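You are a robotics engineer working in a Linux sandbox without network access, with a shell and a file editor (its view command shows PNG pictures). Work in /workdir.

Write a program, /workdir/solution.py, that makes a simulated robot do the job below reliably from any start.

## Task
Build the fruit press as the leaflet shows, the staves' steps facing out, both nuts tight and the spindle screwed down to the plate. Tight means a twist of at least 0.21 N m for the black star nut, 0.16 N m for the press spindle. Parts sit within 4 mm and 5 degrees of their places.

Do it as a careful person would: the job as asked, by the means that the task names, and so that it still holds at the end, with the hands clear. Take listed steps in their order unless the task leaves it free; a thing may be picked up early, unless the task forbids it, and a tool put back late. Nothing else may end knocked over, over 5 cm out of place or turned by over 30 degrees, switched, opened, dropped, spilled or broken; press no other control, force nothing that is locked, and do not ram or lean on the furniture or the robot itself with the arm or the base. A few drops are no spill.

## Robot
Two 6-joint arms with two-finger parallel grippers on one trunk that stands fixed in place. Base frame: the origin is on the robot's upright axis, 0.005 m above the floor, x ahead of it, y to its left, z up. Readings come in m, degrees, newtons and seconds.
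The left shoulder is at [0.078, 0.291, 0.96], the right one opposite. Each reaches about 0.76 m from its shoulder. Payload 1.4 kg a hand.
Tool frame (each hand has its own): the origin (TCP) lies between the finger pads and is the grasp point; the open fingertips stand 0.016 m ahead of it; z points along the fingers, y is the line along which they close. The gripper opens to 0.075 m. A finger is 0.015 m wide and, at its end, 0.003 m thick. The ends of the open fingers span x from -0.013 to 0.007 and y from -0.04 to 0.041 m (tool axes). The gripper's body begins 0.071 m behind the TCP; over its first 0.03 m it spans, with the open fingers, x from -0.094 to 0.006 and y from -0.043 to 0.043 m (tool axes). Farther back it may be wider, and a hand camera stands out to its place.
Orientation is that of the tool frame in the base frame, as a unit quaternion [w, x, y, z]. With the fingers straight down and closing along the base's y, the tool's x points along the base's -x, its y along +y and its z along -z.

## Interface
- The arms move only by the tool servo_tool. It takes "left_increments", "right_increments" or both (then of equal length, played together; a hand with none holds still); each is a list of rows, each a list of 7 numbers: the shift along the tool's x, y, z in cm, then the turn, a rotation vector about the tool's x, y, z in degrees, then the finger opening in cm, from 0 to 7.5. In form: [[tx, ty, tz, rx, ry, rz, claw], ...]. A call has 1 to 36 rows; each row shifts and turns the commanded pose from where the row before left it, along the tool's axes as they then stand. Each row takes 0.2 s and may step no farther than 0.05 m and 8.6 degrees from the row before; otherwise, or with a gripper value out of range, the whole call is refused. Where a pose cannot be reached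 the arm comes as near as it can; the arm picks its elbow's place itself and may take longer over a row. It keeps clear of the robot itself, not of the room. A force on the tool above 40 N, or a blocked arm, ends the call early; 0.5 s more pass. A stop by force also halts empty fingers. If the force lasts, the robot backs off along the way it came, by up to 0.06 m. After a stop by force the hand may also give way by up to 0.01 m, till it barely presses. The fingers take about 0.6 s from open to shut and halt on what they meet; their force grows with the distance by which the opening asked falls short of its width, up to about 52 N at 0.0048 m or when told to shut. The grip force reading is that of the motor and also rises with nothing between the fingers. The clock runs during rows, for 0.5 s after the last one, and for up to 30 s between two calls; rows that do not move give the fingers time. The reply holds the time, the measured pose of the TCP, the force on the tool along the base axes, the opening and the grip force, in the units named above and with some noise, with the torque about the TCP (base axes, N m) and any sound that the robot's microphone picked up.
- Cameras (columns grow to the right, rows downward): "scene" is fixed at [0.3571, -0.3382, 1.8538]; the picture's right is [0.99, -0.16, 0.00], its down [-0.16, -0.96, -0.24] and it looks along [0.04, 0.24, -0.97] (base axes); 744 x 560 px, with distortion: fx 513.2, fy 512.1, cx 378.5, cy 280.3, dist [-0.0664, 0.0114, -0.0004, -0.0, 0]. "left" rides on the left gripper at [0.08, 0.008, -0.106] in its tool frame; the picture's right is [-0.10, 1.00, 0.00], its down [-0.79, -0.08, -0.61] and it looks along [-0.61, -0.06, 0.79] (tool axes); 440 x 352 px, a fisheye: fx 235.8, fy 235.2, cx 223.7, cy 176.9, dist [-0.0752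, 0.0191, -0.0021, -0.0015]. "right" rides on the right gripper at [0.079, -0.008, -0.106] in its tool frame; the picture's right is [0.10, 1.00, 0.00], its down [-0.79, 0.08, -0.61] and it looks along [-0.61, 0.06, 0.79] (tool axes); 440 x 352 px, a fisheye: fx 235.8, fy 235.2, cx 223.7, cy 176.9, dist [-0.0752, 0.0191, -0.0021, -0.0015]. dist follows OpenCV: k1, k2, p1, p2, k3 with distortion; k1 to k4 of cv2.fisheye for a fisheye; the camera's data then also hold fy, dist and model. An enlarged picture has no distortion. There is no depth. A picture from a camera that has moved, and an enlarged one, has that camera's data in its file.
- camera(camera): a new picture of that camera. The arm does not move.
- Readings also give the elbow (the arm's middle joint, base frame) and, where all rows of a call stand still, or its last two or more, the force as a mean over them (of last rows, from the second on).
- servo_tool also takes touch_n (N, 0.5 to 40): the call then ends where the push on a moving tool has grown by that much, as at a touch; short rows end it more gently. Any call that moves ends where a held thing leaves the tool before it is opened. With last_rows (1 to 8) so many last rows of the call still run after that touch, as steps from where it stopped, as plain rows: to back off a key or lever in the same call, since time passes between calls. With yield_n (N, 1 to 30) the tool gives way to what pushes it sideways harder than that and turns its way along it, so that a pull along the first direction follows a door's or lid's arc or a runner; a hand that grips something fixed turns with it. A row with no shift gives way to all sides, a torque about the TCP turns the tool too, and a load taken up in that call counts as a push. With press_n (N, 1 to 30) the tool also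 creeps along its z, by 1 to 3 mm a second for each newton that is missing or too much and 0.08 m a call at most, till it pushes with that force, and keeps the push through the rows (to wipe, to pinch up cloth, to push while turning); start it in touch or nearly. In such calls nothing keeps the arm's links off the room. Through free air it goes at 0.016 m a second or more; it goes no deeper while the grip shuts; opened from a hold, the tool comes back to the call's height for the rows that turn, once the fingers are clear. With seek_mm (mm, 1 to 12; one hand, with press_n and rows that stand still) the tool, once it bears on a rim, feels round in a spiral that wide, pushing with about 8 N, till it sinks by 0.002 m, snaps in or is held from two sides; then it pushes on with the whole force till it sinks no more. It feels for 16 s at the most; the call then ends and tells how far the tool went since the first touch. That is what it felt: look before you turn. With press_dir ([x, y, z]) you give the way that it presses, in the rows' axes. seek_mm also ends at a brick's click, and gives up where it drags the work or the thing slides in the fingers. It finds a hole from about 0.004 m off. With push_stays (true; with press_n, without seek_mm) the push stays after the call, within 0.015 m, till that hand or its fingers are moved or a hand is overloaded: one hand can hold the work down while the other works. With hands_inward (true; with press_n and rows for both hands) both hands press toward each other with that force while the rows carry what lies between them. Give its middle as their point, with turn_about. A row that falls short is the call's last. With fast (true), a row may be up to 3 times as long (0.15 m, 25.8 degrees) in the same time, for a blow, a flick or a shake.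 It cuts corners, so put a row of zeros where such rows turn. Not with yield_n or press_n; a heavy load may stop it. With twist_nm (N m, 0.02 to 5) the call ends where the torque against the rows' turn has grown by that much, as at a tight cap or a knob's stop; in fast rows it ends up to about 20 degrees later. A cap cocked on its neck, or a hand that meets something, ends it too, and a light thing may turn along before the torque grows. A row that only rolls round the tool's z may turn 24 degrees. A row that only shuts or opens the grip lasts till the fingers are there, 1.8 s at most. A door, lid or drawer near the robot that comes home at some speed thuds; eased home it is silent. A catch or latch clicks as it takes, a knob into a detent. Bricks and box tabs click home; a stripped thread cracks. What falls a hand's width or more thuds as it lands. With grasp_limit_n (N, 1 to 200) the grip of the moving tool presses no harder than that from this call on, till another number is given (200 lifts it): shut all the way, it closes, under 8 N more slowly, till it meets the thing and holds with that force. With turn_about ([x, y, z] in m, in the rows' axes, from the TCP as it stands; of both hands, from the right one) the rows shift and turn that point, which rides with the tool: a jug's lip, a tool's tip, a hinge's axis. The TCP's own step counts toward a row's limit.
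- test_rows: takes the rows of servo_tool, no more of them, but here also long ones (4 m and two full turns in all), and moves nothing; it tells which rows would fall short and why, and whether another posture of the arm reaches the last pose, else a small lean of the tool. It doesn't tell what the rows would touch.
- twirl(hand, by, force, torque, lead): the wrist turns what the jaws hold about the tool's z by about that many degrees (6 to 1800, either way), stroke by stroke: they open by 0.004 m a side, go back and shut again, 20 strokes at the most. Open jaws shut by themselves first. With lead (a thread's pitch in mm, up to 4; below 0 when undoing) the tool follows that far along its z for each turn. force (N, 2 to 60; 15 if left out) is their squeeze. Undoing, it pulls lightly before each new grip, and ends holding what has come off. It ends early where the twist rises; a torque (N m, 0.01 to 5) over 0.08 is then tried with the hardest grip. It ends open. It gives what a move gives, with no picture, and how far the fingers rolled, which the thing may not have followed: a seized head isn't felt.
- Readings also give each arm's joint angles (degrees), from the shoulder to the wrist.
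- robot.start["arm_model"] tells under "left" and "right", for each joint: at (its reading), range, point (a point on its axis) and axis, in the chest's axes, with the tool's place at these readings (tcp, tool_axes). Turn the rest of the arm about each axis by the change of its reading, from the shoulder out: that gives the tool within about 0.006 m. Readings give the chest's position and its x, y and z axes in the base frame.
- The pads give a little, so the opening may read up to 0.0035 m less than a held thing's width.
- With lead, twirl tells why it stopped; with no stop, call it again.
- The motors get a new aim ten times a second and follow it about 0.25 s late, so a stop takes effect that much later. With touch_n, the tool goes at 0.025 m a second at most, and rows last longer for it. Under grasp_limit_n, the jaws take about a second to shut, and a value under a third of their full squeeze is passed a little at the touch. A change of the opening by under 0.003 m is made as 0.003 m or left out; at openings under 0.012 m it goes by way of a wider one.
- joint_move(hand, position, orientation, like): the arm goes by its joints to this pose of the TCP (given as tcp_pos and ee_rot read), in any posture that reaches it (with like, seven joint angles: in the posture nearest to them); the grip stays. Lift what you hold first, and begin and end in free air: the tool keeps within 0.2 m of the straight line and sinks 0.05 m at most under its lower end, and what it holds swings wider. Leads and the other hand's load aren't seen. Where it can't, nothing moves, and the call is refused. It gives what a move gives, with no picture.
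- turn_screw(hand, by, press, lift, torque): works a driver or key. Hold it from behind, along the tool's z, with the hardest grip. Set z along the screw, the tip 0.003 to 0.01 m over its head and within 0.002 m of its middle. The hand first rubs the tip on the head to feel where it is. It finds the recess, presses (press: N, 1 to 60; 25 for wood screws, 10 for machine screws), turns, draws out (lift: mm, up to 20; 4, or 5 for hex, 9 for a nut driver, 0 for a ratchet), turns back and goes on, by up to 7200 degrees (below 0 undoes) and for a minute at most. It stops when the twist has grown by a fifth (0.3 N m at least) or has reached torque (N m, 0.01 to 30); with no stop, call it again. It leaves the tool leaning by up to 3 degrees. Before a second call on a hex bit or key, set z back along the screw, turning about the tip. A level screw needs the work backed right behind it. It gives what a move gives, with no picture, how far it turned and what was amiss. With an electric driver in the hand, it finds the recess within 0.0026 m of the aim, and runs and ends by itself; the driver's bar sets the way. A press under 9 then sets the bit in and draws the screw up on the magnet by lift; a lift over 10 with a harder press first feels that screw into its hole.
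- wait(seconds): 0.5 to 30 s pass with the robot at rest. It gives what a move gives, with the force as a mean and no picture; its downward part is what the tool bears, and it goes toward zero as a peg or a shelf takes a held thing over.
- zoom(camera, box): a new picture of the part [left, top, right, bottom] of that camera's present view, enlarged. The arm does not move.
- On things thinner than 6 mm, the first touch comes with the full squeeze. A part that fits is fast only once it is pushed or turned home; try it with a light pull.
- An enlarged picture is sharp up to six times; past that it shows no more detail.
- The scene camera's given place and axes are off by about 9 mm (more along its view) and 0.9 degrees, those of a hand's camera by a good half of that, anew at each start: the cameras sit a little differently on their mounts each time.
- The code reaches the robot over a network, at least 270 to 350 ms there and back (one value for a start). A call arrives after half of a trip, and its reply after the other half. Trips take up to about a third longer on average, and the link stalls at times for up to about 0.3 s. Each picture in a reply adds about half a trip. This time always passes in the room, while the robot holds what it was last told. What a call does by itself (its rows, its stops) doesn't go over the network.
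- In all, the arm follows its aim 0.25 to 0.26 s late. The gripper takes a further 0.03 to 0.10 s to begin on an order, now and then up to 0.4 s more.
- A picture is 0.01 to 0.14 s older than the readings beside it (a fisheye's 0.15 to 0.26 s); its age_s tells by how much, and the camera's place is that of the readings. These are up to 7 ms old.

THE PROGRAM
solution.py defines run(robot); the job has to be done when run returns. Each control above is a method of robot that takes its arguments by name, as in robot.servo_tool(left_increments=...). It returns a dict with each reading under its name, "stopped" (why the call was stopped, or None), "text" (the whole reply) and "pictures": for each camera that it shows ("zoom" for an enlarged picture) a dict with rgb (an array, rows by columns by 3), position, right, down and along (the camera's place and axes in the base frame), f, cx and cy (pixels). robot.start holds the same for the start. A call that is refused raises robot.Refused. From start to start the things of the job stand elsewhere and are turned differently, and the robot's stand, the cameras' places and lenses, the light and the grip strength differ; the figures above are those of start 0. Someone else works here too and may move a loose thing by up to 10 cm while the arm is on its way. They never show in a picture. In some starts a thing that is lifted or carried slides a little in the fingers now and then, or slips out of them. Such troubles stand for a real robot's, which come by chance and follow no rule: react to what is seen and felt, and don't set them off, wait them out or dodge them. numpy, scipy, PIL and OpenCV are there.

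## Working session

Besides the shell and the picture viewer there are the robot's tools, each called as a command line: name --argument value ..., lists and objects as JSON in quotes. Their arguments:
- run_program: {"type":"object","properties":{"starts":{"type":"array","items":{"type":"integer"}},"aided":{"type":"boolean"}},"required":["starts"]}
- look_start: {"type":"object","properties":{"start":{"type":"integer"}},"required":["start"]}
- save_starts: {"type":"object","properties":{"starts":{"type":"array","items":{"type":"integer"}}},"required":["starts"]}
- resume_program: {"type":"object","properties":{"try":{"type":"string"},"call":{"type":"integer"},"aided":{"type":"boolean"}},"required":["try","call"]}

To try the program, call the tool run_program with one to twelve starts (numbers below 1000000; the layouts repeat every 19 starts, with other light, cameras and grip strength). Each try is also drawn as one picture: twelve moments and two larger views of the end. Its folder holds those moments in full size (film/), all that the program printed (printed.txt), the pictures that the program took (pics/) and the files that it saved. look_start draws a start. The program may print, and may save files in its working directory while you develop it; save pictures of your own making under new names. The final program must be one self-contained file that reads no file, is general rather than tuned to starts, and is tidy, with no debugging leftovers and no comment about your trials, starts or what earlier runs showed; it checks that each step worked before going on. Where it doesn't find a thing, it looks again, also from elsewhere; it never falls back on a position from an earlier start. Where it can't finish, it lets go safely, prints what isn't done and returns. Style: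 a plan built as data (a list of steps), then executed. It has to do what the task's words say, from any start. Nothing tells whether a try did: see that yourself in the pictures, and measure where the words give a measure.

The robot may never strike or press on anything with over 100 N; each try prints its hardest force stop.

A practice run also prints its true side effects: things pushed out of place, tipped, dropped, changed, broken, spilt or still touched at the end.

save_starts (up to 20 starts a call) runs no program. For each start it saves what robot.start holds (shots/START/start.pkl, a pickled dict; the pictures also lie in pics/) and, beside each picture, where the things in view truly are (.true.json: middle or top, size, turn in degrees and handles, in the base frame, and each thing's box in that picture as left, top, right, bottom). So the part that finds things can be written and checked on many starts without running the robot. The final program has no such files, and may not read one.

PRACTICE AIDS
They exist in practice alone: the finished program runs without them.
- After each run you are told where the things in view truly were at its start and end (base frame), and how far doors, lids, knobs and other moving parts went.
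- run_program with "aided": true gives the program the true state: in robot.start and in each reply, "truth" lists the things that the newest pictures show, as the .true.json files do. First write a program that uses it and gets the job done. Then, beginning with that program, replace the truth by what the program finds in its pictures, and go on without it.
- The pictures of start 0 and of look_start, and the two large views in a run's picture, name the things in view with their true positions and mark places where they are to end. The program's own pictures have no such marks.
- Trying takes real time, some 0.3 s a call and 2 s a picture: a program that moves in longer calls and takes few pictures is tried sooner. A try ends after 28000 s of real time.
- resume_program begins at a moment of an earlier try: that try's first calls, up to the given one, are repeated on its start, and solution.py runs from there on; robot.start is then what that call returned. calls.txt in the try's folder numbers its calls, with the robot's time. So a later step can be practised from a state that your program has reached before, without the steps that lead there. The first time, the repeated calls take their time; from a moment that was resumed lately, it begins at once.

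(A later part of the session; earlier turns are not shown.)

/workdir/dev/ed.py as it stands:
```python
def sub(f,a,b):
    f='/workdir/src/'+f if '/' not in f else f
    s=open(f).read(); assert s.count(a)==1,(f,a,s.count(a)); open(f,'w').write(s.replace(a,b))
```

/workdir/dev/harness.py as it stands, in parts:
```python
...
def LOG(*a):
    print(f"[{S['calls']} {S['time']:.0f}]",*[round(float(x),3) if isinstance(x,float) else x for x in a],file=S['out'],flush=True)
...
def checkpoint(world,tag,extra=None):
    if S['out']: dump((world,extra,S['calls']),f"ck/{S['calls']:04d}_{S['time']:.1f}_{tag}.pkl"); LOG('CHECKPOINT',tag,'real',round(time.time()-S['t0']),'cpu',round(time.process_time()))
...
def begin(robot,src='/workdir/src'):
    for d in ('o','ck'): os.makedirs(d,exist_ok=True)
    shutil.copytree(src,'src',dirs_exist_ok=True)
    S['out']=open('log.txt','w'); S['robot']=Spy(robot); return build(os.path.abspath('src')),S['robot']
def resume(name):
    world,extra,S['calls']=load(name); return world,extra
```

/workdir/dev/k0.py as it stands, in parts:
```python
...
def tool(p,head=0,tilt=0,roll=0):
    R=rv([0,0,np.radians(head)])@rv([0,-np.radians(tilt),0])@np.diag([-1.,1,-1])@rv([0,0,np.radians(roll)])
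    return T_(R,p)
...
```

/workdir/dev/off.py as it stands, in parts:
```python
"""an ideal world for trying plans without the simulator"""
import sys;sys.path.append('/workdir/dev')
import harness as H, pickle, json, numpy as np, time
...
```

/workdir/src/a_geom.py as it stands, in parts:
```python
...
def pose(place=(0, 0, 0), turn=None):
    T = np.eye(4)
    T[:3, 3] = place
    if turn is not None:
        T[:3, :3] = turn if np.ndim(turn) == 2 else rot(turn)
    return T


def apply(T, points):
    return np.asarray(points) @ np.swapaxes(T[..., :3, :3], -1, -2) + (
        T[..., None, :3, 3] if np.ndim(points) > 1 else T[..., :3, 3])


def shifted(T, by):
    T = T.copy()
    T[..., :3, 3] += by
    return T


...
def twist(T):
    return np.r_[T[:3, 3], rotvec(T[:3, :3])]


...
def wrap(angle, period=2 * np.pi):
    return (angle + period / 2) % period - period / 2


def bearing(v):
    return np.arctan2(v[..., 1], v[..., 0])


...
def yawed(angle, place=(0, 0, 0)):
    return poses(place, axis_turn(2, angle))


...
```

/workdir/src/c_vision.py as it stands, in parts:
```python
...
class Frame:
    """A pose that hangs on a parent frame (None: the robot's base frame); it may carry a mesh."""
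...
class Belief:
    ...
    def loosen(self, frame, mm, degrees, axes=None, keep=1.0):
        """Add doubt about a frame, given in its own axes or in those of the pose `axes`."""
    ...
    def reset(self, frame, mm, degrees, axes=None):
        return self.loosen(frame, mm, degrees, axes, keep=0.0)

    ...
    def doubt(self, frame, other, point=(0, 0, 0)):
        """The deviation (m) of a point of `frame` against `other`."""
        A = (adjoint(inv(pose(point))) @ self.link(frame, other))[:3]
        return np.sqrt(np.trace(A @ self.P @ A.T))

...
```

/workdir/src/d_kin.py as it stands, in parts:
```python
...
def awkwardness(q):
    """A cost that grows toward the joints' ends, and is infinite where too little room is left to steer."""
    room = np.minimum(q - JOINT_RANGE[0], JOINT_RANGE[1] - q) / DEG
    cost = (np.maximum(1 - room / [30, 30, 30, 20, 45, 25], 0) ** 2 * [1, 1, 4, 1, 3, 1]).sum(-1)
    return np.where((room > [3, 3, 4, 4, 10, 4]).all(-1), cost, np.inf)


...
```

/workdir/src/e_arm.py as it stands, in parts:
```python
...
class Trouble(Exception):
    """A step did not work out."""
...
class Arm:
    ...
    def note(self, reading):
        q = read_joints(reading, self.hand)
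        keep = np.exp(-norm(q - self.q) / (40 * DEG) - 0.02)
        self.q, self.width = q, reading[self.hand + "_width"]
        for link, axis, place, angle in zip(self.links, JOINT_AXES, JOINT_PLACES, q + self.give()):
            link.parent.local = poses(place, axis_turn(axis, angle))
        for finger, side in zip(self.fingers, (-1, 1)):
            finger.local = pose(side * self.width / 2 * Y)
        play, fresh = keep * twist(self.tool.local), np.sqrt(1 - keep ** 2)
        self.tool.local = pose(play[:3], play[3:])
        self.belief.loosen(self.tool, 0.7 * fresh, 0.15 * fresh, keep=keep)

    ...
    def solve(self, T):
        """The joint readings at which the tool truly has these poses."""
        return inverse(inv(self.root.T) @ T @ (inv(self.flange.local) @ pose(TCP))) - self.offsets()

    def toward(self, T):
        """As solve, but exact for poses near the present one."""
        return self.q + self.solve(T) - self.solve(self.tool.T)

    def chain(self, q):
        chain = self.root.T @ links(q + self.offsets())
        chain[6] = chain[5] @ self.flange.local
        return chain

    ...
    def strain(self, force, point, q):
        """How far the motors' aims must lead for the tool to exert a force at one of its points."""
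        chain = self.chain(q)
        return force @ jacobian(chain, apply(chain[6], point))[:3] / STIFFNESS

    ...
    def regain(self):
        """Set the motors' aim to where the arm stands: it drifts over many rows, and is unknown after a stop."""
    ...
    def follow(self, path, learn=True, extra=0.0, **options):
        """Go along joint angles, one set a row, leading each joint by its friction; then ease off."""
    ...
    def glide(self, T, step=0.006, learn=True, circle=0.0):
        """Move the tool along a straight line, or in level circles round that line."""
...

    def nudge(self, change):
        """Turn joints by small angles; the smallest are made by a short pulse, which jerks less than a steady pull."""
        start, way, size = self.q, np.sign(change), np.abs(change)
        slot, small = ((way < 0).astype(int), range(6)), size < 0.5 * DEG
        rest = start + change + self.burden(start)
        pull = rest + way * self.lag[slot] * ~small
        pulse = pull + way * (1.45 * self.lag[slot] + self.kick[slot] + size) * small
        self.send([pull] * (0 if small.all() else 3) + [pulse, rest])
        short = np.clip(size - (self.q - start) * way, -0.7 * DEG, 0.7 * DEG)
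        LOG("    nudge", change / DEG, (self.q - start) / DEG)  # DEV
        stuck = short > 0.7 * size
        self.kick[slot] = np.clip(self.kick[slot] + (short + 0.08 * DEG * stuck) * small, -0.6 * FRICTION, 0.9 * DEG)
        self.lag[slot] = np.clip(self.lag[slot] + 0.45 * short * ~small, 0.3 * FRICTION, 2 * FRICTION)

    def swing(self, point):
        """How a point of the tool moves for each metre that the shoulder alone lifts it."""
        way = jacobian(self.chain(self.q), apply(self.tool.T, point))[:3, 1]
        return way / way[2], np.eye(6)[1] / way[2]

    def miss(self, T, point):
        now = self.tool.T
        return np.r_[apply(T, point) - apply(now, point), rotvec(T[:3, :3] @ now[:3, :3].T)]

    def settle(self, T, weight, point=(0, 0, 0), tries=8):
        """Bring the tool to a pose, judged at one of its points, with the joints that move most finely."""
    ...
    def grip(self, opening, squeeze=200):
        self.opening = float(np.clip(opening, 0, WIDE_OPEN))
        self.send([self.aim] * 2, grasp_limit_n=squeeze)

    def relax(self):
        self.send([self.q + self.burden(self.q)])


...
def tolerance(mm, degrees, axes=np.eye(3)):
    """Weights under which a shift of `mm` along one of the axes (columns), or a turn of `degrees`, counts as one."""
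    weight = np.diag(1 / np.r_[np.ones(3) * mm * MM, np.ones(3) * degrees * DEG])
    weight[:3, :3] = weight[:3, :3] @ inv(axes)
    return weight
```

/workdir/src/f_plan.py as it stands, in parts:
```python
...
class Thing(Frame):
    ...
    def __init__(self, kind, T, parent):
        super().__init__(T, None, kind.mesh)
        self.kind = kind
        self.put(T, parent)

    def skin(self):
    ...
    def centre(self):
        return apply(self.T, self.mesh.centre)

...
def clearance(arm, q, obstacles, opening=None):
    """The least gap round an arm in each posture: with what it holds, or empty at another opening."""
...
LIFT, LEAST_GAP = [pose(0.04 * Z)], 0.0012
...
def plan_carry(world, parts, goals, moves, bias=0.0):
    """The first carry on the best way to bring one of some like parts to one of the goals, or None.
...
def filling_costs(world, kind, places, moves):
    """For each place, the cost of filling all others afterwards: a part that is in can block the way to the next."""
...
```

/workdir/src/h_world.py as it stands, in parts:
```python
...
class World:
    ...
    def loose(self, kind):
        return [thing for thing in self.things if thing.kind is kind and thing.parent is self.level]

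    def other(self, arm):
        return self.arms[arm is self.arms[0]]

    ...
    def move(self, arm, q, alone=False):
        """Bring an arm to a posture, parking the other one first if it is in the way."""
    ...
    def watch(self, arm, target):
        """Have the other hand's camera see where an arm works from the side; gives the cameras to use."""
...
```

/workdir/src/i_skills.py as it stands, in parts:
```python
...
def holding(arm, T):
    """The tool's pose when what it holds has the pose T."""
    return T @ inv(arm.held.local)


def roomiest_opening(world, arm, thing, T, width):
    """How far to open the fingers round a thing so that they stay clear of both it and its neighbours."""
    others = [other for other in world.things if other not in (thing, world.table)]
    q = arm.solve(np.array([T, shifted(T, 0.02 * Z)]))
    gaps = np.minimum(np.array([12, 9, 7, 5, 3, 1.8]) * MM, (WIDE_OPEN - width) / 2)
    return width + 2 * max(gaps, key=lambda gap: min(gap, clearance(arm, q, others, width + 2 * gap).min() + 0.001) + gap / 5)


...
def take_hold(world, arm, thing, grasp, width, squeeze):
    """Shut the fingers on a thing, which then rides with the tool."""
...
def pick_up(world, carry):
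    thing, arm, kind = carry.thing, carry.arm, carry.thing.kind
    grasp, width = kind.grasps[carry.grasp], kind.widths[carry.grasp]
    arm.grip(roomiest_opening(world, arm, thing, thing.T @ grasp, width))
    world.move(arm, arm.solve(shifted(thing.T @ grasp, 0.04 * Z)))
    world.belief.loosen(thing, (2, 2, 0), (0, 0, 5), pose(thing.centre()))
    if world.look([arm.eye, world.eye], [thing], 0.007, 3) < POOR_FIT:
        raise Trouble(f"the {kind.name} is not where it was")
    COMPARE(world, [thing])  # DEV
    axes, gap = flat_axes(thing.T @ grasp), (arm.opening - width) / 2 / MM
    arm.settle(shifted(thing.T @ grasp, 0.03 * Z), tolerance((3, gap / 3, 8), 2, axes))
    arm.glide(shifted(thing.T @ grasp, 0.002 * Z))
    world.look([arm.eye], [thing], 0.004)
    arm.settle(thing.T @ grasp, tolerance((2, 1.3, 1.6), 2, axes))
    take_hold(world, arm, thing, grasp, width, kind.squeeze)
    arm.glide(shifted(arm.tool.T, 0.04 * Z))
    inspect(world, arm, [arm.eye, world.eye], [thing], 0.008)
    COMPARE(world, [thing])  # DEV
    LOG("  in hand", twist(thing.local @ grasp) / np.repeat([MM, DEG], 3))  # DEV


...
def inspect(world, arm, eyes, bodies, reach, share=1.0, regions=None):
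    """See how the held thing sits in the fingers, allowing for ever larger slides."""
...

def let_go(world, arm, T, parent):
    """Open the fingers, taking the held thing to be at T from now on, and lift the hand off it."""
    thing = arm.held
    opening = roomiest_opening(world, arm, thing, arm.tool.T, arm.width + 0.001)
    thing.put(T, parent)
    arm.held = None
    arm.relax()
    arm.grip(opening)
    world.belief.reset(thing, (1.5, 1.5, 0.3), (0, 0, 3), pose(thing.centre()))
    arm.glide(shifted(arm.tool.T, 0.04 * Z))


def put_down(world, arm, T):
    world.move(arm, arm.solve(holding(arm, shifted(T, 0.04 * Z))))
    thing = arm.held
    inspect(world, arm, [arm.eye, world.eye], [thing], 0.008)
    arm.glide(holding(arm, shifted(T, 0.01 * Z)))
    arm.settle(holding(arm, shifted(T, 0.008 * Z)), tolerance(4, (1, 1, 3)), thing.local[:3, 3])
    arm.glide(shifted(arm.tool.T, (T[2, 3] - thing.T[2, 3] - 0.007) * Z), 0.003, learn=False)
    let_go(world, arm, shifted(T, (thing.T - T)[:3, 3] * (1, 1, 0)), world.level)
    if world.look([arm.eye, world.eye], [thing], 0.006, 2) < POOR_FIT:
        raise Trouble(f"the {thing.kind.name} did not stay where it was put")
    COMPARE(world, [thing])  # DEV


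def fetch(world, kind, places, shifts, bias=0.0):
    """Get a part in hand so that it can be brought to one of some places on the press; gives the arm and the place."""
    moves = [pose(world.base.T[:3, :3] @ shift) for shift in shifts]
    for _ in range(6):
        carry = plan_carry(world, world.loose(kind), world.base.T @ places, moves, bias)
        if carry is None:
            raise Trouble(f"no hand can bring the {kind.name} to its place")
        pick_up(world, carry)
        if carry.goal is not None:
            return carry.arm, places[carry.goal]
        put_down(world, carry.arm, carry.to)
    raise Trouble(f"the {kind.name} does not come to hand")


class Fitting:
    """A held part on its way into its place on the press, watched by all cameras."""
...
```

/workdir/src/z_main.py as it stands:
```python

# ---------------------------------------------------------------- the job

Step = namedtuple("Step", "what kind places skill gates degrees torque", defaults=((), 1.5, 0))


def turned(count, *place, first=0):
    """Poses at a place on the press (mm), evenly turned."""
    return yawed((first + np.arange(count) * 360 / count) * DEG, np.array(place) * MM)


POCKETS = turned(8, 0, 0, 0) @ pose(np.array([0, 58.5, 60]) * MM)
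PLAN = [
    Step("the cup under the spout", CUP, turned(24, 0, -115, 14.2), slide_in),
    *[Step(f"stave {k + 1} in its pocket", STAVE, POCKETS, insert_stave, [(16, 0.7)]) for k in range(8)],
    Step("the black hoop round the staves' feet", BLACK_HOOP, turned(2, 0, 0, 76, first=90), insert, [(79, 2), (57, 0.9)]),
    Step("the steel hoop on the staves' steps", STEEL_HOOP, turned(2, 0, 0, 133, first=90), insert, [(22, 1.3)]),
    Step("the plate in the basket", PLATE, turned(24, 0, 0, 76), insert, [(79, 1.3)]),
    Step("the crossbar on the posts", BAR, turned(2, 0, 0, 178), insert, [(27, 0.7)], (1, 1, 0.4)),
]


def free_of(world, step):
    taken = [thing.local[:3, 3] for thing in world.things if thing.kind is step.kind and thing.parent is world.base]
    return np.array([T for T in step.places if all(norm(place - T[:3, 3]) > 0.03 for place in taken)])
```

```bash
cd /workdir && cat > /tmp/e1.py <<'EOF'
import sys;sys.path.append('/workdir/dev')
from ed import sub
sub('f_plan.py','''        self.kind = kind
        self.put(T, parent)
''','''        self.kind, self.place, self.tight = kind, None, False
        self.put(T, parent)

    def off(self):
        """How far a part is from its place on the press, in the axes of that place."""
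        return twist(inv(self.place.T) @ self.T)
''')
s=open('/workdir/src/i_skills.py').read()
i=s.index('def let_go(')
s=s[:i]+'''def let_go(world, arm, T, parent):
    """Open the fingers, taking the held thing to be at T from now on."""
    thing = arm.held
    opening = roomiest_opening(world, arm, thing, arm.tool.T, arm.width + 0.001)
    thing.put(T, parent)
    arm.held = None
    arm.relax()
    arm.grip(opening)
    world.belief.reset(thing, (1.5, 1.5, 0.3), (0, 0, 3), pose(thing.centre()))


def put_down(world, arm, T):
    world.move(arm, arm.solve(holding(arm, shifted(T, 0.04 * Z))))
    thing = arm.held
    inspect(world, arm, [arm.eye, world.eye], [thing], 0.008)
    arm.glide(holding(arm, shifted(T, 0.01 * Z)))
    arm.settle(holding(arm, shifted(T, 0.008 * Z)), tolerance(4, (1, 1, 3)), thing.local[:3, 3])
    arm.glide(shifted(arm.tool.T, (T[2, 3] - thing.T[2, 3] - 0.007) * Z), 0.003, learn=False)
    let_go(world, arm, shifted(T, (thing.T - T)[:3, 3] * (1, 1, 0)), world.level)
    arm.lift()
    if world.look([arm.eye, world.eye], [thing], 0.006, 2) < POOR_FIT:
        raise Trouble(f"the {thing.kind.name} did not stay where it was put")
    COMPARE(world, [thing])  # DEV


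def fetch(world, kind, places, shifts, bias=0.0):
    """Bring a part to the first of some shifts from one of its places, held so that it can go to all of them."""
    moves = [pose(world.base.T[:3, :3] @ shift) for shift in shifts]
    for _ in range(6):
        carry = plan_carry(world, world.loose(kind), world.base.T @ places, moves, bias)
        if carry is None:
            raise Trouble(f"no hand can bring the {kind.name} to its place")
        pick_up(world, carry)
        if carry.goal is not None:
            carry.thing.place = Frame(places[carry.goal], world.base)
            fitting = Fitting(world, carry.arm, carry.thing)
            fitting.come(fitting.tool_at(shifts[0]))
            return fitting
        put_down(world, carry.arm, carry.to)
    raise Trouble(f"the {kind.name} does not come to hand")


def sits_well(thing, mm=3.5, degrees=4.5):
    off = thing.off()
    return norm(off[:3]) < mm * MM and norm(off[3:] * (1, 1, thing.kind.turns < 8)) < degrees * DEG


class Fitting:
    """A hand at work on a part at its place on the press, watched by all cameras."""

    def __init__(self, world, arm, thing):
        self.world, self.arm, self.thing, self.off = world, arm, thing, thing.off
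        self.eyes = [arm.eye, world.eye]

    def come(self, T):
        world, arm = self.world, self.arm
        world.move(arm, arm.solve(T))
        self.eyes = world.watch(arm, self.thing.T[:3, 3] - 0.02 * Z)
        world.belief.loosen(world.base, (0.3, 0.3, 0), (0, 0, 0.1))
        self.look(0.008)

    def tool_at(self, shift):
        return holding(self.arm, self.world.base.T @ shifted(self.thing.place.local, shift))

    def look(self, reach, slide=1.0):
        thing, world = self.thing, self.world
        near = np.vstack([thing.kind.skin * (1.1, 1.1, 0.9), thing.kind.skin - 0.025 * Z, 0.045 * np.array([X, Y, -X, -Y])])
        regions = [near[near[:, 0] * side > 0.03] for side in (-1, 1)] if thing.kind is BAR else [near]
        regions = [apply(thing.T, points) for points in regions]
        bodies = [thing, *(world.fitted(BAR) if thing.kind is SPINDLE else [world.base])]
        if self.arm.held:
            inspect(world, self.arm, self.eyes, bodies, reach, slide, regions)
        elif world.look(self.eyes, bodies, reach, 3, regions) < POOR_FIT:
            raise Trouble(f"the {thing.kind.name} is not where it should be")
        LOG("  seen", self.off() / np.repeat([MM, DEG], 3), world.belief.doubt(thing, bodies[1]) / MM)  # DEV
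        COMPARE(world, [thing])  # DEV

    def line_up(self, height, mm, degrees):
        """Hold the part just over a height, so that a dip of the shoulder alone brings it there in line."""
        arm = self.arm
        arm.glide(self.tool_at((height + 0.008) * Z))
        for attempt in range(4):
            foot = self.thing.local[:3, 3]
            way, lift = arm.swing(foot)
            weight = tolerance((mm, mm, 2.5), degrees, np.array([X, Y, way]).T)
            over = arm.chain(arm.toward(self.tool_at(height * Z)) + 0.005 * lift)[6] @ inv(arm.chain(arm.q)[6]) @ arm.tool.T
            if attempt and norm(weight @ arm.miss(over, foot)) < 1.5:
                break
            arm.settle(over, weight, foot)
            self.look(0.003, 0.1)

    def dip(self, height):
        """Lower the part to a height with the shoulder alone, which keeps it from wandering."""
        for extra in (0.002, 0.006):
            if self.off()[2] > height + 0.002:
                lift = self.arm.swing(self.thing.local[:3, 3])[1]
                self.arm.follow(self.arm.q - np.linspace(0.002, self.off()[2] - height + extra, 7)[:, None] * lift, learn=False)
                LOG("  dipped", self.off() / np.repeat([MM, DEG], 3))  # DEV

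    def work_down(self, height):
        """Lower the part to a height, circling a little where it catches; gives whether it got there."""
        caught = 0
        while caught < 4:
            before = self.off()[2]
            self.arm.glide(self.tool_at(max(before - 0.02, height - 0.002 - 0.003 * caught) * Z), 0.003, False, 0.0018 * caught)
            LOG("  pushed", caught, self.off() / np.repeat([MM, DEG], 3))  # DEV
            self.look(0.006)
            if self.off()[2] < height + 0.0028:
                return True
            caught = caught + 1 if self.off()[2] > before - 0.005 else 0
        return False

    def lower(self, gates, degrees, end=0.0):
        """Bring the part down through some narrow gates, each a height and the play there (mm)."""
        for _ in range(5):
            for height, mm in gates:
                self.line_up(height * MM, mm, degrees)
                self.dip(max((height - 7) * MM, end))
            if self.work_down(end):
                return
            self.arm.glide(self.tool_at((gates[0][0] + 15) * MM * Z), 0.004, False)
            self.look(0.008)
        raise Trouble(f"the {self.thing.kind.name} does not go into its place")

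    def release(self, height=0.0):
        world, thing, off = self.world, self.thing, self.off()
        let_go(world, self.arm, thing.place.T @ yawed(off[5], (*off[:2], height)), world.base)
        world.belief.reset(thing, 1, (1, 1, 2))

    def leave(self):
        """Set the part right within its play and let go of it; take it again if it doesn't stay so."""
        arm, thing = self.arm, self.thing
        for again in (True, True, False):
            for _ in range(3):
                if norm(self.off()[:2]) > 0.0016 or not sits_well(thing, degrees=2.5):
                    arm.settle(self.tool_at(0.0012 * Z), tolerance((0.8, 0.8, 1.2), 1.2), thing.local[:3, 3], 5)
                    self.look(0.003, 0.3)
            grasp, width = inv(thing.local), arm.width
            self.release()
            self.look(0.005)
            if sits_well(thing, 2.8, 3.5) or not again:
                break
            take_hold(self.world, arm, thing, grasp, width, thing.kind.squeeze)
            self.look(0.005)
        arm.lift()


def free_places_of(world, step):
    taken = [thing.place.local[:3, 3] for thing in world.fitted(step.kind)]
    return np.array([T for T in step.places if all(norm(place - T[:3, 3]) > 0.03 for place in taken)])


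def insert(world, step, bias=0.0):
    fitting = fetch(world, step.kind, free_places_of(world, step), [(step.gates[0][0] + 25) * MM * Z], bias)
    fitting.lower(step.gates, step.degrees)
    fitting.leave()


def insert_stave(world, step):
    costs = filling_costs(world, STAVE, world.base.T @ free_places_of(world, step), LIFT)
    insert(world, step, costs - costs.min())


def slide_in(world, step):
    """Set the part down before its place and push it in."""
    before = -0.024 * Y
    fitting = fetch(world, step.kind, step.places, [before + 0.04 * Z, before])
    arm = fitting.arm
    arm.glide(fitting.tool_at(before + 0.006 * Z))
    arm.settle(fitting.tool_at(before + 0.003 * Z), tolerance(2, 2), fitting.thing.local[:3, 3])
    for push in (0.002, 0.004, 0.006, 0.008):
        arm.glide(fitting.tool_at(push * (Y - Z)), 0.003, learn=False)
        fitting.look(0.005)
        if norm(fitting.off()[:3]) < 0.0028:
            break
    fitting.leave()
'''
open('/workdir/src/i_skills.py','w').write(s)
sub('i_skills.py','''    arm.glide(shifted(arm.tool.T, 0.04 * Z))
    inspect(world''','''    arm.lift()
    inspect(world''')
sub('e_arm.py','''    def nudge(self''','''    def lift(self, height=0.04):
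        self.glide(shifted(self.tool.T, height * Z))

    def nudge(self''')
sub('e_arm.py','''        self.q, self.width = q, reading[self.hand + "_width"]
''','''        self.q, self.width, self.torque = q, reading[self.hand + "_width"], np.array(reading[self.hand + "_torque"])
''')
sub('h_world.py','''    def other(self, arm):''','''    def fitted(self, kind):
        return [thing for thing in self.things if thing.kind is kind and thing.parent is self.base]

    def other(self, arm):''')
open('/workdir/src/j_screw.py','w').write('''

# ---------------------------------------------------------------- screwing: the leaning hand swings round like a spanner

FLAT = 45 * DEG


def on_axis(thing, height, yaw):
    return thing.place.T @ yawed(yaw, np.multiply.outer(height, Z))


def swing_costs(world, arm, thing, tools):
    q, others = arm.solve(tools), [other for other in world.things if other is not thing]
    return np.where(clearance(arm, q, others, thing.kind.widths[0] + 0.016) > 0.001, awkwardness(q), np.inf)


def best_swing(world, thing):
    """The arm, the grasp and the range of yaws that give the longest strokes."""
    yaws, options = np.arange(0, 540, 5) * DEG, []
    for arm, grasp in itertools.product(world.arms, thing.kind.grasps[4:len(LEANS)]):
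        cost = np.max([swing_costs(world, arm, thing, on_axis(thing, z, yaws) @ grasp) for z in (0, thing.off()[2] + 0.02)], 0)
        for count in (10, 19, 28):
            worst = np.lib.stride_tricks.sliding_window_view(cost, count).max(1)
            options.append((worst.min() + 25 / count, arm, grasp, *yaws[worst.argmin() + np.array([0, count - 1])]))
    cost, *swing = min(options, key=lambda option: option[0])
    LOG("  swing", cost, swing[0].hand, np.degrees(np.arccos(-swing[1][2, 2])), swing[2] / DEG, swing[3] / DEG)  # DEV
    if cost == np.inf:
        raise Trouble(f"no hand has room to turn the {thing.kind.name}")
    return swing


def stroke(arm, thing, angle, pitch, press=0.0, step=5 * DEG):
    """Turn the tool about a part's thread, following its pitch (mm)."""
    axis = thing.place.T
    yaws = np.linspace(0, angle, int(abs(angle) / step) + 2)
    yaws = np.r_[yaws[1] / 2, yaws[1:-1], angle - yaws[1] / 2, angle - yaws[1] / 5, angle]
    path = arm.toward(on_axis(thing, yaws * pitch * MM / (2 * np.pi), yaws) @ inv(axis) @ arm.tool.T)
    arm.follow(path, False, np.array([arm.strain(-press * Z, (0, 0, 0), q) for q in path]))


def start_thread(world, step):
    """Set the part on its thread and give it a first turn."""
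    (entry, play), = step.gates
    fitting = fetch(world, step.kind, free_places_of(world, step), [(entry + 25) * MM * Z, (entry - 8) * MM * Z])
    arm, thing = fitting.arm, fitting.thing
    for _ in range(6):
        fitting.line_up(entry * MM, play, step.degrees)
        fitting.dip((entry - 4) * MM)
        fitting.look(0.004)
        yaws = -np.arange(0, 65, 5) * DEG
        usable = swing_costs(world, arm, thing, holding(arm, on_axis(thing, thing.off()[2], yaws))) < 3
        stroke(arm, thing, yaws[max(np.cumprod(usable).sum() - 1, 1)], step.pitch, press=2)
        fitting.look(0.004)
        if thing.off()[2] < (entry - 1.8) * MM and norm(thing.off()[:2]) < 0.0018:
            fitting.release(thing.off()[2])
            fitting.look(0.004)
            return arm.lift(0.025)
        arm.glide(fitting.tool_at((entry + 12) * MM * Z), 0.004, False)
        fitting.look(0.008)
    raise Trouble(f"the {thing.kind.name} does not take its thread")


def tighten(world, step):
    """Turn a started part down, stroke by stroke, till it holds back well over the torque asked."""
    thing = next(thing for thing in world.fitted(step.kind) if not thing.tight)
    arm, grasp, low, high = best_swing(world, thing)
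    fitting, width = Fitting(world, arm, thing), thing.kind.widths[0]

    def next_hold():
        yaw = high + wrap(thing.off()[5] - high + 15 * DEG, FLAT) - 15 * DEG
        return on_axis(thing, thing.off()[2], yaw) @ grasp

    def still_to_swing():
        return wrap(bearing((inv(thing.place.T) @ arm.tool.T @ inv(grasp))[:3, 0]) - low)

    arm.grip(width + 0.016)
    fitting.come(shifted(next_hold(), 0.02 * Z))
    arm.glide(next_hold())
    reckoned = thing.off()[2]
    for count in range(70):
        arm.settle(next_hold(), tolerance((3, 3, 2), (3, 3, 6)))
        arm.regain()
        arm.grip(0, 0.7 / width)
        if abs(arm.width - width) > 0.004:
            raise Trouble(f"the fingers did not close properly on the {thing.kind.name}")
        height, rest = thing.off()[2], still_to_swing()
        while rest > DEG and not thing.tight:
            angle = min(max((reckoned - 0.001) / (step.pitch * MM) * 2 * np.pi, 11 * DEG), rest)
            stroke(arm, thing, -angle, step.pitch, press=2 * (count < 2))
            advance = angle / (2 * np.pi) * step.pitch * MM
            rest, height, reckoned = rest - angle, height - advance, reckoned - advance
            thing.tight = arm.torque[2] > step.torque + 0.28
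            LOG("  stroke", count, angle / DEG, height / MM, reckoned / MM, arm.torque, arm.width / MM)  # DEV
        thing.put(on_axis(thing, height, low + still_to_swing()), world.base)
        world.belief.reset(thing, (0.3, 0.3, 1), (0.3, 0.3, 3))
        arm.relax()
        arm.grip(width + 0.016)
        if thing.tight:
            arm.lift(0.025)
            world.belief.loosen(world.base, (1, 1, 0), (0, 0, 1))
            return fitting.look(0.004)
        stroke(arm, thing, high - low - still_to_swing(), 0, step=7 * DEG)
        if count % 3 == 0:
            fitting.look(0.003)
            reckoned += (thing.off()[2] - reckoned) / 2
            if thing.off()[2] > reckoned + 0.002:
                break
    raise Trouble(f"the {thing.kind.name} does not get tight")
''')
open('/workdir/src/z_main.py','w').write('''

# ---------------------------------------------------------------- the job

Step = namedtuple("Step", "what skill kind count places gates degrees pitch torque", defaults=(None, (), 1.5, 0, 0))


def turned(count, *place, first=0):
    """Poses at a place on the press (mm), evenly turned."""
    return yawed((first + np.arange(count) * 360 / count) * DEG, np.array(place) * MM)


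POCKETS = turned(8, 0, 0, 0) @ pose(np.array([0, 58.5, 60]) * MM)
POST_ENDS = np.vstack([turned(24, x, 0, 194.3) for x in (-102, 102)])
PLAN = [
    Step("the cup under the spout", slide_in, CUP, 1, turned(24, 0, -115, 14.2)),
    *[Step(f"stave {k} in its pocket, step outward", insert_stave, STAVE, k, POCKETS, [(16, 0.7)]) for k in range(1, 9)],
    Step("the black hoop round the staves' feet", insert, BLACK_HOOP, 1, turned(2, 0, 0, 76, first=90), [(79, 2), (57, 0.9)]),
    Step("the steel hoop on the staves' steps", insert, STEEL_HOOP, 1, turned(2, 0, 0, 133, first=90), [(22, 1.3)]),
    Step("the plate in the basket", insert, PLATE, 1, turned(24, 0, 0, 76), [(79, 1.3)]),
    Step("the crossbar on the posts", insert, BAR, 1, turned(2, 0, 0, 178), [(27, 0.7)], (1, 1, 0.4)),
    Step("the first nut on its thread", start_thread, NUT, 1, POST_ENDS, [(10.7, 0.7)], pitch=1.25),
    Step("the first nut tight", tighten, NUT, 1, pitch=1.25, torque=0.21),
    Step("the second nut on its thread", start_thread, NUT, 2, POST_ENDS, [(10.7, 0.7)], pitch=1.25),
    Step("the second nut tight", tighten, NUT, 2, pitch=1.25, torque=0.21),
    Step("the spindle in its thread", start_thread, SPINDLE, 1, turned(24, 0, 0, 172), [(28, 0.9)], pitch=4),
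    Step("the spindle tight on the plate", tighten, SPINDLE, 1, pitch=4, torque=0.16),
]
''')
EOF
python /tmp/e1.py
cat > solution.py <<'EOF'
import sys;sys.path.append('/workdir/dev')
import harness as H, traceback, numpy as np, glob
def run(robot):
    P,r=H.begin(robot); globals().update({k:v for k,v in P.__dict__.items() if k not in('run',) and not k.startswith('__')})
    w,_=H.resume(glob.glob('/workdir/runs/022_start0/ck/*step12.pkl')[0])
    for t in w.things: t.place=Frame(t.local,w.base); t.tight=False
    try:
        for k in (17,18):
            PLAN[k].skill(w,PLAN[k]); H.checkpoint(w,f'step{k}')
    except Exception as e:
        H.LOG(traceback.format_exc()); H.checkpoint(w,'crash'); print('CRASH',repr(e))
EOF
python -c "
import sys;sys.path.append('dev')
from off import *
print([ (k,s.what) for k,s in enumerate(PLAN)][-4:])"
```

```text
[(15, 'the second nut on its thread'), (16, 'the second nut tight'), (17, 'the spindle in its thread'), (18, 'the spindle tight on the plate')]
```

```bash
cd /workdir && sed -i 's/for k in (17,18)/for k in range(13,19)/' solution.py
```

```text
(no output)
```

resume_program --try "022_start0" --call 734 --aided true

```text
start 0: the program ran to its end; ended at 2107 s after 437 calls; force stops 0; side effects: none; picture: runs/027_start0/film.png
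truly, at the start (base frame, m): fruit press base middle [0.561, -0.039, 0.839], turned -84.0 degrees; white juice cup middle [0.406, -0.288, 0.752], turned 168.0 degrees; oak stave middle [0.403, 0.362, 0.783], turned 146.0 degrees; oak stave middle [0.39, 0.087, 0.783], turned 12.0 degrees; oak stave middle [0.331, 0.073, 0.783], turned -130.0 degrees; oak stave middle [0.322, 0.203, 0.783], turned 155.0 degrees; oak stave middle [0.534, 0.353, 0.783], turned -41.0 degrees; oak stave middle [0.493, 0.198, 0.783], turned 101.0 degrees; oak stave middle [0.403, 0.036, 0.783], turned -81.0 degrees; oak stave middle [0.317, 0.252, 0.783], turned 161.0 degrees; wide black hoop middle [0.594, 0.218, 0.743], turned -90.0 degrees; narrow steel hoop middle [0.665, -0.31, 0.743], turned -81.0 degrees; oak pressing plate middle [0.509, -0.286, 0.783], turned 98.0 degrees; red crossbar middle [0.592, -0.483, 0.746], turned 177.0 degrees; black star nut middle [0.381, -0.16, 0.743], turned -113.0 degrees; black star nut middle [0.374, -0.089, 0.743], turned 11.0 degrees
truly, at the end (base frame, m): fruit press base middle [0.561, -0.039, 0.839], turned -84.0 degrees; white juice cup middle [0.476, -0.047, 0.768], turned 99.0 degrees; oak stave middle [0.554, -0.081, 0.845], turned 141.0 degrees; oak stave middle [0.648, -0.03, 0.845], turned -84.0 degrees; oak stave middle [0.597, -0.093, 0.845], turned -174.0 degrees; oak stave middle [0.585, 0.022, 0.845], turned 6.0 degrees; oak stave middle [0.636, -0.073, 0.845], turned -130.0 degrees; oak stave middle [0.533, -0.042, 0.845], turned 96.0 degrees; oak stave middle [0.627, 0.009, 0.845], turned -39.0 degrees; oak stave middle [0.545, 0.001, 0.845], turned 51.0 degrees; wide black hoop middle [0.592, -0.035, 0.821], turned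 -174.0 degrees; narrow steel hoop middle [0.591, -0.034, 0.878], turned -174.0 degrees; oak pressing plate middle [0.592, -0.034, 0.861], turned 104.0 degrees; red crossbar middle [0.591, -0.035, 0.926], turned -84.0 degrees; black star nut middle [0.58, 0.066, 0.939], turned -104.0 degrees; black star nut middle [0.374, -0.089, 0.743], turned 11.0 degrees
CRASH Stopped('stopped in row 7 (left hand): the held thing left the tool; the commanded pose is now the measured one')
```

```bash
cd /workdir && ./lg 027_start0 "settle\|watch\|truth" | awk 'NR<32 || NR>60' | cut -c1-120 | tail -90
```

```text
[1039 1814] stroke 24 1.59 -0.42 -0.48 [0.05 0.05 0.11] 28.8
[1045 1822] seen [0.08 0.31 -0.14 -0.06 -0.09 -154.3 ] 0.47 |1x 3 (0.7, 156) (0.69, 110)
[1049 1831] stroke 25 11.0 -0.17 -0.35 [0.12 -0.07 0.26] 27.6
[1050 1833] stroke 25 11.0 -0.21 -0.39 [-0.09 0.1 0.25] 28.8
[1051 1836] stroke 25 11.0 -0.25 -0.42 [0.13 -0.07 0.24] 29.2
[1052 1839] stroke 25 11.0 -0.29 -0.46 [0.03 0.12 0.09] 28.4
[1053 1841] stroke 25 11.0 -0.32 -0.50 [0.15 0.05 0.27] 27.2
[1054 1844] stroke 25 11.0 -0.36 -0.54 [0.15 0.22 0.37] 28.4
[1055 1847] stroke 25 11.0 -0.40 -0.58 [0. 0.18 0.32] 28.8
[1056 1849] stroke 25 11.0 -0.44 -0.61 [0.02 0.1 0.08] 28.4
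[1057 1851] stroke 25 1.74 -0.45 -0.62 [0.04 -0.1 0.18] 28.4
[1066 1870] stroke 26 11.0 -0.48 -0.66 [0. 0.03 0.06] 28.0
[1067 1873] stroke 26 11.0 -0.52 -0.70 [-0.04 0.29 0.33] 27.2
[1068 1876] stroke 26 11.0 -0.56 -0.74 [0.11 0.02 0.29] 28.8
[1069 1878] stroke 26 11.0 -0.60 -0.77 [0.15 -0.22 0.29] 29.2
[1070 1881] stroke 26 10.88 -0.64 -0.81 [0.15 -0.05 0.21] 28.8
[1078 1898] stroke 27 11.0 -0.67 -0.85 [-0.05 -0.12 0.2 ] 27.2
[1079 1900] stroke 27 11.0 -0.71 -0.89 [-0.1 -0.02 0.32] 28.0
[1080 1903] stroke 27 11.0 -0.75 -0.93 [0.17 -0.04 0.34] 29.2
[1081 1906] stroke 27 11.0 -0.79 -0.96 [0.03 0.01 0.21] 28.8
[1082 1908] stroke 27 11.0 -0.83 -1.00 [0.09 0.1 0.05] 28.0
[1083 1911] stroke 27 11.0 -0.87 -1.04 [0.11 0. 0.33] 27.6
[1084 1914] stroke 27 11.0 -0.90 -1.08 [-0.05 0.22 0.39] 28.8
[1085 1916] stroke 27 11.0 -0.94 -1.12 [-0.03 -0.02 0.15] 28.8
[1086 1918] stroke 27 4.98 -0.96 -1.13 [0.1 -0.16 0.14] 28.4
[1092 1926] seen [0.22 0.43 -0.38 -0.08 -0.14 -150.56] 0.43 |1x 3 (0.68, 169) (0.69, 118)
[1096 1936] stroke 28 11.0 -0.41 -0.79 [-0.03 0.12 0.2 ] 27.2
[1097 1938] stroke 28 11.0 -0.45 -0.83 [0.02 0.18 0.34] 28.4
[1098 1941] stroke 28 11.0 -0.49 -0.87 [0.07 -0.03 0.33] 29.2
[1099 1943] stroke 28 11.0 -0.52 -0.91 [0.05 -0.01 0.13] 28.8
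[1100 1946] stroke 28 11.0 -0.56 -0.94 [-0.03 -0.03 -0.01] 27.6
[1101 1949] stroke 28 11.0 -0.60 -0.98 [0.1 -0.1 0.38] 28.0
[1102 1951] stroke 28 11.0 -0.64 -1.02 [-0.01 0.22 0.34] 28.8
[1103 1954] stroke 28 11.0 -0.68 -1.06 [0.03 -0.2 0.09] 28.8
[1104 1956] stroke 28 2.42 -0.69 -1.07 [-0.01 0.02 0.13] 28.8
[1112 1973] stroke 29 11.0 -0.72 -1.10 [-0.11 0. -0.05] 27.2
[1113 1975] stroke 29 11.0 -0.76 -1.14 [0.02 0. 0.37] 28.0
[1114 1978] stroke 29 11.0 -0.80 -1.18 [0.08 -0.03 0.34] 28.8
[1115 1980] stroke 29 11.0 -0.84 -1.22 [0.1 -0.12 0.22] 28.8
[1116 1983] stroke 29 11.0 -0.88 -1.26 [0.08 -0.11 -0.03] 27.6
[1117 1986] stroke 29 11.0 -0.91 -1.3 [-0.02 0. 0.15] 27.2
[1118 1988] stroke 29 11.0 -0.95 -1.33 [0.02 -0.07 0.3 ] 27.6
[1119 1991] stroke 29 11.0 -0.99 -1.37 [0.06 0. 0.29] 28.0
[1120 1993] stroke 29 5.15 -1.01 -1.39 [0.05 -0.01 0.25] 28.0
[1128 2010] stroke 30 11.0 -1.05 -1.43 [0.01 0.03 -0.01] 27.6
[1129 2012] stroke 30 11.0 -1.09 -1.47 [0.01 0.03 0.25] 28.0
[1130 2015] stroke 30 11.0 -1.12 -1.50 [0.07 0.25 0.34] 28.8
[1131 2018] stroke 30 11.0 -1.16 -1.54 [0. 0. 0.15] 29.2
[1132 2020] stroke 30 11.0 -1.20 -1.58 [-0.15 0.09 0.1 ] 28.4
[1133 2023] stroke 30 11.0 -1.24 -1.62 [0.22 -0.14 0.26] 27.2
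[1134 2026] stroke 30 11.0 -1.28 -1.66 [0. 0.17 0.36] 28.4
[1135 2028] stroke 30 11.0 -1.31 -1.7 [0.1 -0.04 0.27] 29.2
[1136 2030] stroke 30 4.92 -1.33 -1.71 [-0.03 0.12 0.03] 28.8
[1142 2038] seen [0.19 0.53 -0.46 -0.08 -0.18 -150.34] 0.44 |1x 3 (0.66, 173) (0.7, 121)
[1146 2047] stroke 31 11.0 -0.49 -1.12 [-0.04 0.11 -0.07] 27.2
[1147 2049] stroke 31 11.0 -0.53 -1.16 [-0.03 0.07 0.3 ] 28.0
[1148 2052] stroke 31 11.0 -0.57 -1.20 [0.11 0.03 0.28] 28.8
[1149 2055] stroke 31 11.0 -0.60 -1.23 [0.01 0.02 0.21] 29.2
[1150 2057] stroke 31 11.0 -0.64 -1.27 [0.02 -0.04 0.01] 28.0
[1151 2060] stroke 31 11.0 -0.68 -1.31 [0.14 -0.04 0.3 ] 27.2
[1152 2062] stroke 31 11.0 -0.72 -1.35 [0.1 0.04 0.43] 28.4
[1153 2065] stroke 31 11.0 -0.76 -1.39 [0.11 -0.07 0.2 ] 29.2
[1154 2067] stroke 31 2.93 -0.77 -1.40 [0.06 -0.19 0.16] 28.8
[1162 2084] stroke 32 11.0 -0.80 -1.44 [-0.14 -0.07 -0.05] 28.0
[1163 2087] stroke 32 11.0 -0.84 -1.47 [0.17 -0.03 0.35] 27.2
[1164 2090] stroke 32 11.0 -0.88 -1.51 [0. 0.01 0.37] 28.4
[1165 2092] stroke 32 11.0 -0.92 -1.55 [0.11 0.02 0.2 ] 28.8
[1166 2095] stroke 32 11.0 -0.96 -1.59 [0.04 -0.02 0.12] 28.0
[1167 2097] stroke 32 11.0 -1.0 -1.63 [0.21 0.03 0.18] 26.8
[1168 2100] stroke 32 11.0 -1.03 -1.66 [0.09 0.07 0.26] 26.8
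[1169 2103] stroke 32 11.0 -1.07 -1.70 [0.11 -0.01 0.25] 27.2
[1170 2106] !! servo_tool stopped in row 7 (left hand): the held thing left the tool; the commanded pose is now the meas
[1171 2106] Traceback (most recent call last):
 File "solution.py", line 9, in run
 PLAN[k].skill(w,PLAN[k]); H.checkpoint(w,f'step{k}')
 ~~~~~~~~~~~~~^^^^^^^^^^^
 File "/workdir/runs/027_start0/src/j_screw.py", line 89, in tighten
 stroke(arm, thing, -angle, step.pitch, press=2 * (count < 2))
 ~~~~~~^^^^^^^^^^^^^^^^^^^^^^^^^^^^^^^^^^^^^^^^^^^^^^^^^^^^^^^
 File "/workdir/runs/027_start0/src/j_screw.py", line 38, in stroke
 arm.follow(path, False, np.array([arm.strain(-press * Z, (0, 0, 0), q) for q in path]))
 ~~~~~~~~~~^^^^^^^^^^^^^^^^^^^^^^^^^^^^^^^^^^^^^^^^^^^^^^^^^^^^^^^^^^^^^^^^^^^^^^^^^^^^^
 File "/workdir/runs/027_start0/src/e_arm.py", line 163, in follow
 self.send([*(aims + TRAIL * speed), aims[-1], aims[-1], path[-1] + burden[-1]], **options)
 ~~~~~~~~~^^^^^^^^^^^^^^^^^^^^^^^^^^^^^^^^^^^^^^^^^^^^^^^^^^^^^^^^^^^^^^^^^^^^^^^^^^^^^^^^^
 File "/workdir/runs/027_start0/src/e_arm.py", line 144, in send
 raise Stopped(reading["stopped"])
press.Stopped: stopped in row 7 (left hand): the held thing left the tool; the commanded pose is now the measured one

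[1171 2106] CHECKPOINT crash real 2369 cpu 13
```

```bash
cd /workdir && ./lg 027_start0 "settle\|watch\|truth" | head -24 | cut -c1-120; head -2 runs/027_start0/calls.txt | cut -c1-100; tail -2 runs/027_start0/calls.txt | cut -c1-100
```

```text
[734 1145] plan nut 0.27 [(0), (12)] left 129 lean 66 2
[743 1162] gripped nut 27.7 26.8 |2x 1 (0.0, 0)
[746 1164] in hand [0.85 -0.1 -0.06 0.13 -2.48 0.02] |1x 2 (0.71, 249)
[756 1190] seen [2.39 2.11 32.78 2.45 0.76 0.21] 0.48 |1x 3 (0.83, 206) (0.73, 164)
[762 1197] seen [1.19 -0.07 17.41 -0.29 -0.25 0.31] 0.39 |1x 3 (0.8, 226) (0.72, 121)
[766 1200] seen [-0.17 -0.41 17.12 -0.26 0.06 -0.1 ] 0.34 |1x 3 (0.8, 229) (0.71, 123)
[767 1204] dipped [0.21 0.02 7.23 0.75 0.09 0.01]
[770 1204] seen [0.06 -0.01 7.28 0.14 -0.09 -0.01] 0.37 |1x 3 (0.75, 213) (0.72, 118)
[774 1210] seen [-0.14 -0.1 7.01 -0.38 -0.07 -59.82] 0.41 |1x 3 (0.65, 259) (0.7, 165)
[779 1214] seen [-0.18 -0.02 7.05 -0.28 0.07 -59.86] 0.38 |1x 3 (0.7, 412) (0.71, 168)
[780 1218] CHECKPOINT step13 real 82 cpu 5
[780 1218] swing 1.32 left 60.0 205.0 295.0
[791 1248] seen [-0.2 0. 7.05 -0.24 0.25 -59.8 ] 0.32 |1x 3 (0.79, 261) (0.71, 111)
[795 1261] stroke 0 95.25 6.71 6.71 [0. 0. 0.06] 27.2
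[801 1268] seen [-0.06 0.01 6.88 0.07 -0.07 -154.52] 0.43 |1x 3 (0.78, 209) (0.71, 114)
[805 1280] stroke 1 89.80 6.56 6.48 [-0.07 -0.13 0.05] 27.2
[814 1301] stroke 2 90.37 6.25 6.17 [-0.13 -0.31 0.06] 27.2
[821 1319] stroke 3 89.66 5.94 5.86 [-0.13 -0.01 0.08] 27.2
[827 1327] seen [-0.15 -0.06 5.97 0.06 -0.02 -153.47] 0.42 |1x 3 (0.77, 193) (0.69, 116)
[833 1342] stroke 4 90.35 5.65 5.60 [-0.15 -0.16 0.03] 27.2
[840 1360] stroke 5 89.01 5.34 5.29 [-0.02 -0.16 0.06] 27.2
[847 1378] stroke 6 90.72 5.03 4.97 [-0.11 -0.4 0.04] 27.2
[853 1386] seen [0.04 -0.01 5.03 0.08 -0.08 -154.03] 0.42 |1x 3 (0.76, 217) (0.71, 110)
[857 1398] stroke 7 89.70 4.71 4.69 [-0.06 0.03 0.06] 27.2
1 6.7 s servo_tool
2 7.7 s joint_move
1170 2105.5 s servo_tool
1171 2106.5 s joint_move
```

```bash
cd /workdir && cat > /tmp/e2.py <<'EOF'
import sys;sys.path.append('/workdir/dev')
from ed import sub
sub('j_screw.py','''def stroke(arm, thing, angle, pitch, press=0.0, step=5 * DEG):''','''def stroke(arm, thing, angle, pitch=0.0, press=0.0):''')
sub('j_screw.py','int(abs(angle) / step) + 2','int(abs(angle) / (6.5 * DEG)) + 2')
sub('j_screw.py',', 0, step=7 * DEG)',')')
sub('j_screw.py','''arm.grip(0, 0.7 / width)''','''arm.grip(0, 3.6 * step.torque / width)''')
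sub('j_screw.py','''        height, rest = thing.off()[2], still_to_swing()
        while rest > DEG and''','''        height, rest, narrowest = thing.off()[2], still_to_swing(), arm.width
        while rest > DEG and''')
sub('j_screw.py','''(reckoned - 0.001)''','''(reckoned - 0.0006)''')
sub('j_screw.py','''            rest, height, reckoned = rest - angle, height - advance, reckoned - advance
            thing.tight = arm.torque[2] > step.torque + 0.28
''','''            rest, height, reckoned, narrowest = rest - angle, height - advance, reckoned - advance, min(narrowest, arm.width)
            thing.tight = height < 0.002 and (arm.torque[2] > step.torque + 0.25 or arm.width > narrowest + 0.0011)
''')
sub('j_screw.py','''        arm.relax()
        arm.grip(width + 0.016)
        if thing.tight:
''','''        arm.grip(width + 0.016)
        if thing.tight:
''')
sub('j_screw.py','''till it holds back well over the torque asked."""''','''till it holds back well over the torque asked.

    The squeeze is limited so that the flats pry the fingers apart before the thread is overloaded.
    """''')
EOF
python /tmp/e2.py
cat > solution.py <<'EOF'
import sys;sys.path.append('/workdir/dev')
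import harness as H, traceback, numpy as np, glob
def run(robot):
    P,r=H.begin(robot); globals().update({k:v for k,v in P.__dict__.items() if k not in('run',) and not k.startswith('__')})
    w,_=H.resume(glob.glob('/workdir/runs/027_start0/ck/*crash.pkl')[0])
    try:
        a=w.arms[0]; a.grip(.045); a.lift(.025); w.fitted(NUT)[0].tight=True
        for k in range(15,19):
            PLAN[k].skill(w,PLAN[k]); H.checkpoint(w,f'step{k}')
    except Exception as e:
        H.LOG(traceback.format_exc()); H.checkpoint(w,'crash'); print('CRASH',repr(e))
EOF
```

```text
(no output)
```

resume_program --try "027_start0" --call 1171 --aided true

```text
start 0: the program ran to its end; ended at 2243 s after 83 calls; force stops 0; side effects: berry yoke is still touched; picture: runs/028_start0/film.png
truly, at the start (base frame, m): fruit press base middle [0.561, -0.039, 0.839], turned -84.0 degrees; white juice cup middle [0.406, -0.288, 0.752], turned 168.0 degrees; oak stave middle [0.403, 0.362, 0.783], turned 146.0 degrees; oak stave middle [0.39, 0.087, 0.783], turned 12.0 degrees; oak stave middle [0.331, 0.073, 0.783], turned -130.0 degrees; oak stave middle [0.322, 0.203, 0.783], turned 155.0 degrees; oak stave middle [0.534, 0.353, 0.783], turned -41.0 degrees; oak stave middle [0.493, 0.198, 0.783], turned 101.0 degrees; oak stave middle [0.403, 0.036, 0.783], turned -81.0 degrees; oak stave middle [0.317, 0.252, 0.783], turned 161.0 degrees; wide black hoop middle [0.594, 0.218, 0.743], turned -90.0 degrees; narrow steel hoop middle [0.665, -0.31, 0.743], turned -81.0 degrees; oak pressing plate middle [0.509, -0.286, 0.783], turned 98.0 degrees; red crossbar middle [0.592, -0.483, 0.746], turned 177.0 degrees; black star nut middle [0.381, -0.16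, 0.743], turned -113.0 degrees; black star nut middle [0.374, -0.089, 0.743], turned 11.0 degrees
truly, at the end (base frame, m): fruit press base middle [0.561, -0.039, 0.839], turned -84.0 degrees; white juice cup middle [0.477, -0.047, 0.768], turned 99.0 degrees; oak stave middle [0.555, -0.081, 0.845], turned 141.0 degrees; oak stave middle [0.649, -0.03, 0.845], turned -84.0 degrees; oak stave middle [0.597, -0.093, 0.845], turned -174.0 degrees; oak stave middle [0.585, 0.022, 0.845], turned 6.0 degrees; oak stave middle [0.636, -0.073, 0.845], turned -130.0 degrees; oak stave middle [0.533, -0.042, 0.845], turned 96.0 degrees; oak stave middle [0.627, 0.009, 0.845], turned -39.0 degrees; oak stave middle [0.545, 0.001, 0.845], turned 51.0 degrees; wide black hoop middle [0.592, -0.035, 0.821], turned -174.0 degrees; narrow steel hoop middle [0.591, -0.034, 0.878], turned -174.0 degrees; oak pressing plate middle [0.592, -0.034, 0.861], turned 104.0 degrees; red crossbar middle [0.591, -0.035, 0.926], turned -84.0 degrees; black star nut middle [0.58, 0.066, 0.939], turned -103.0 degrees; black star nut middle [0.602, -0.137, 0.946], turned 162.0 degrees
CRASH Trouble('the fingers did not close properly on the nut')
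```

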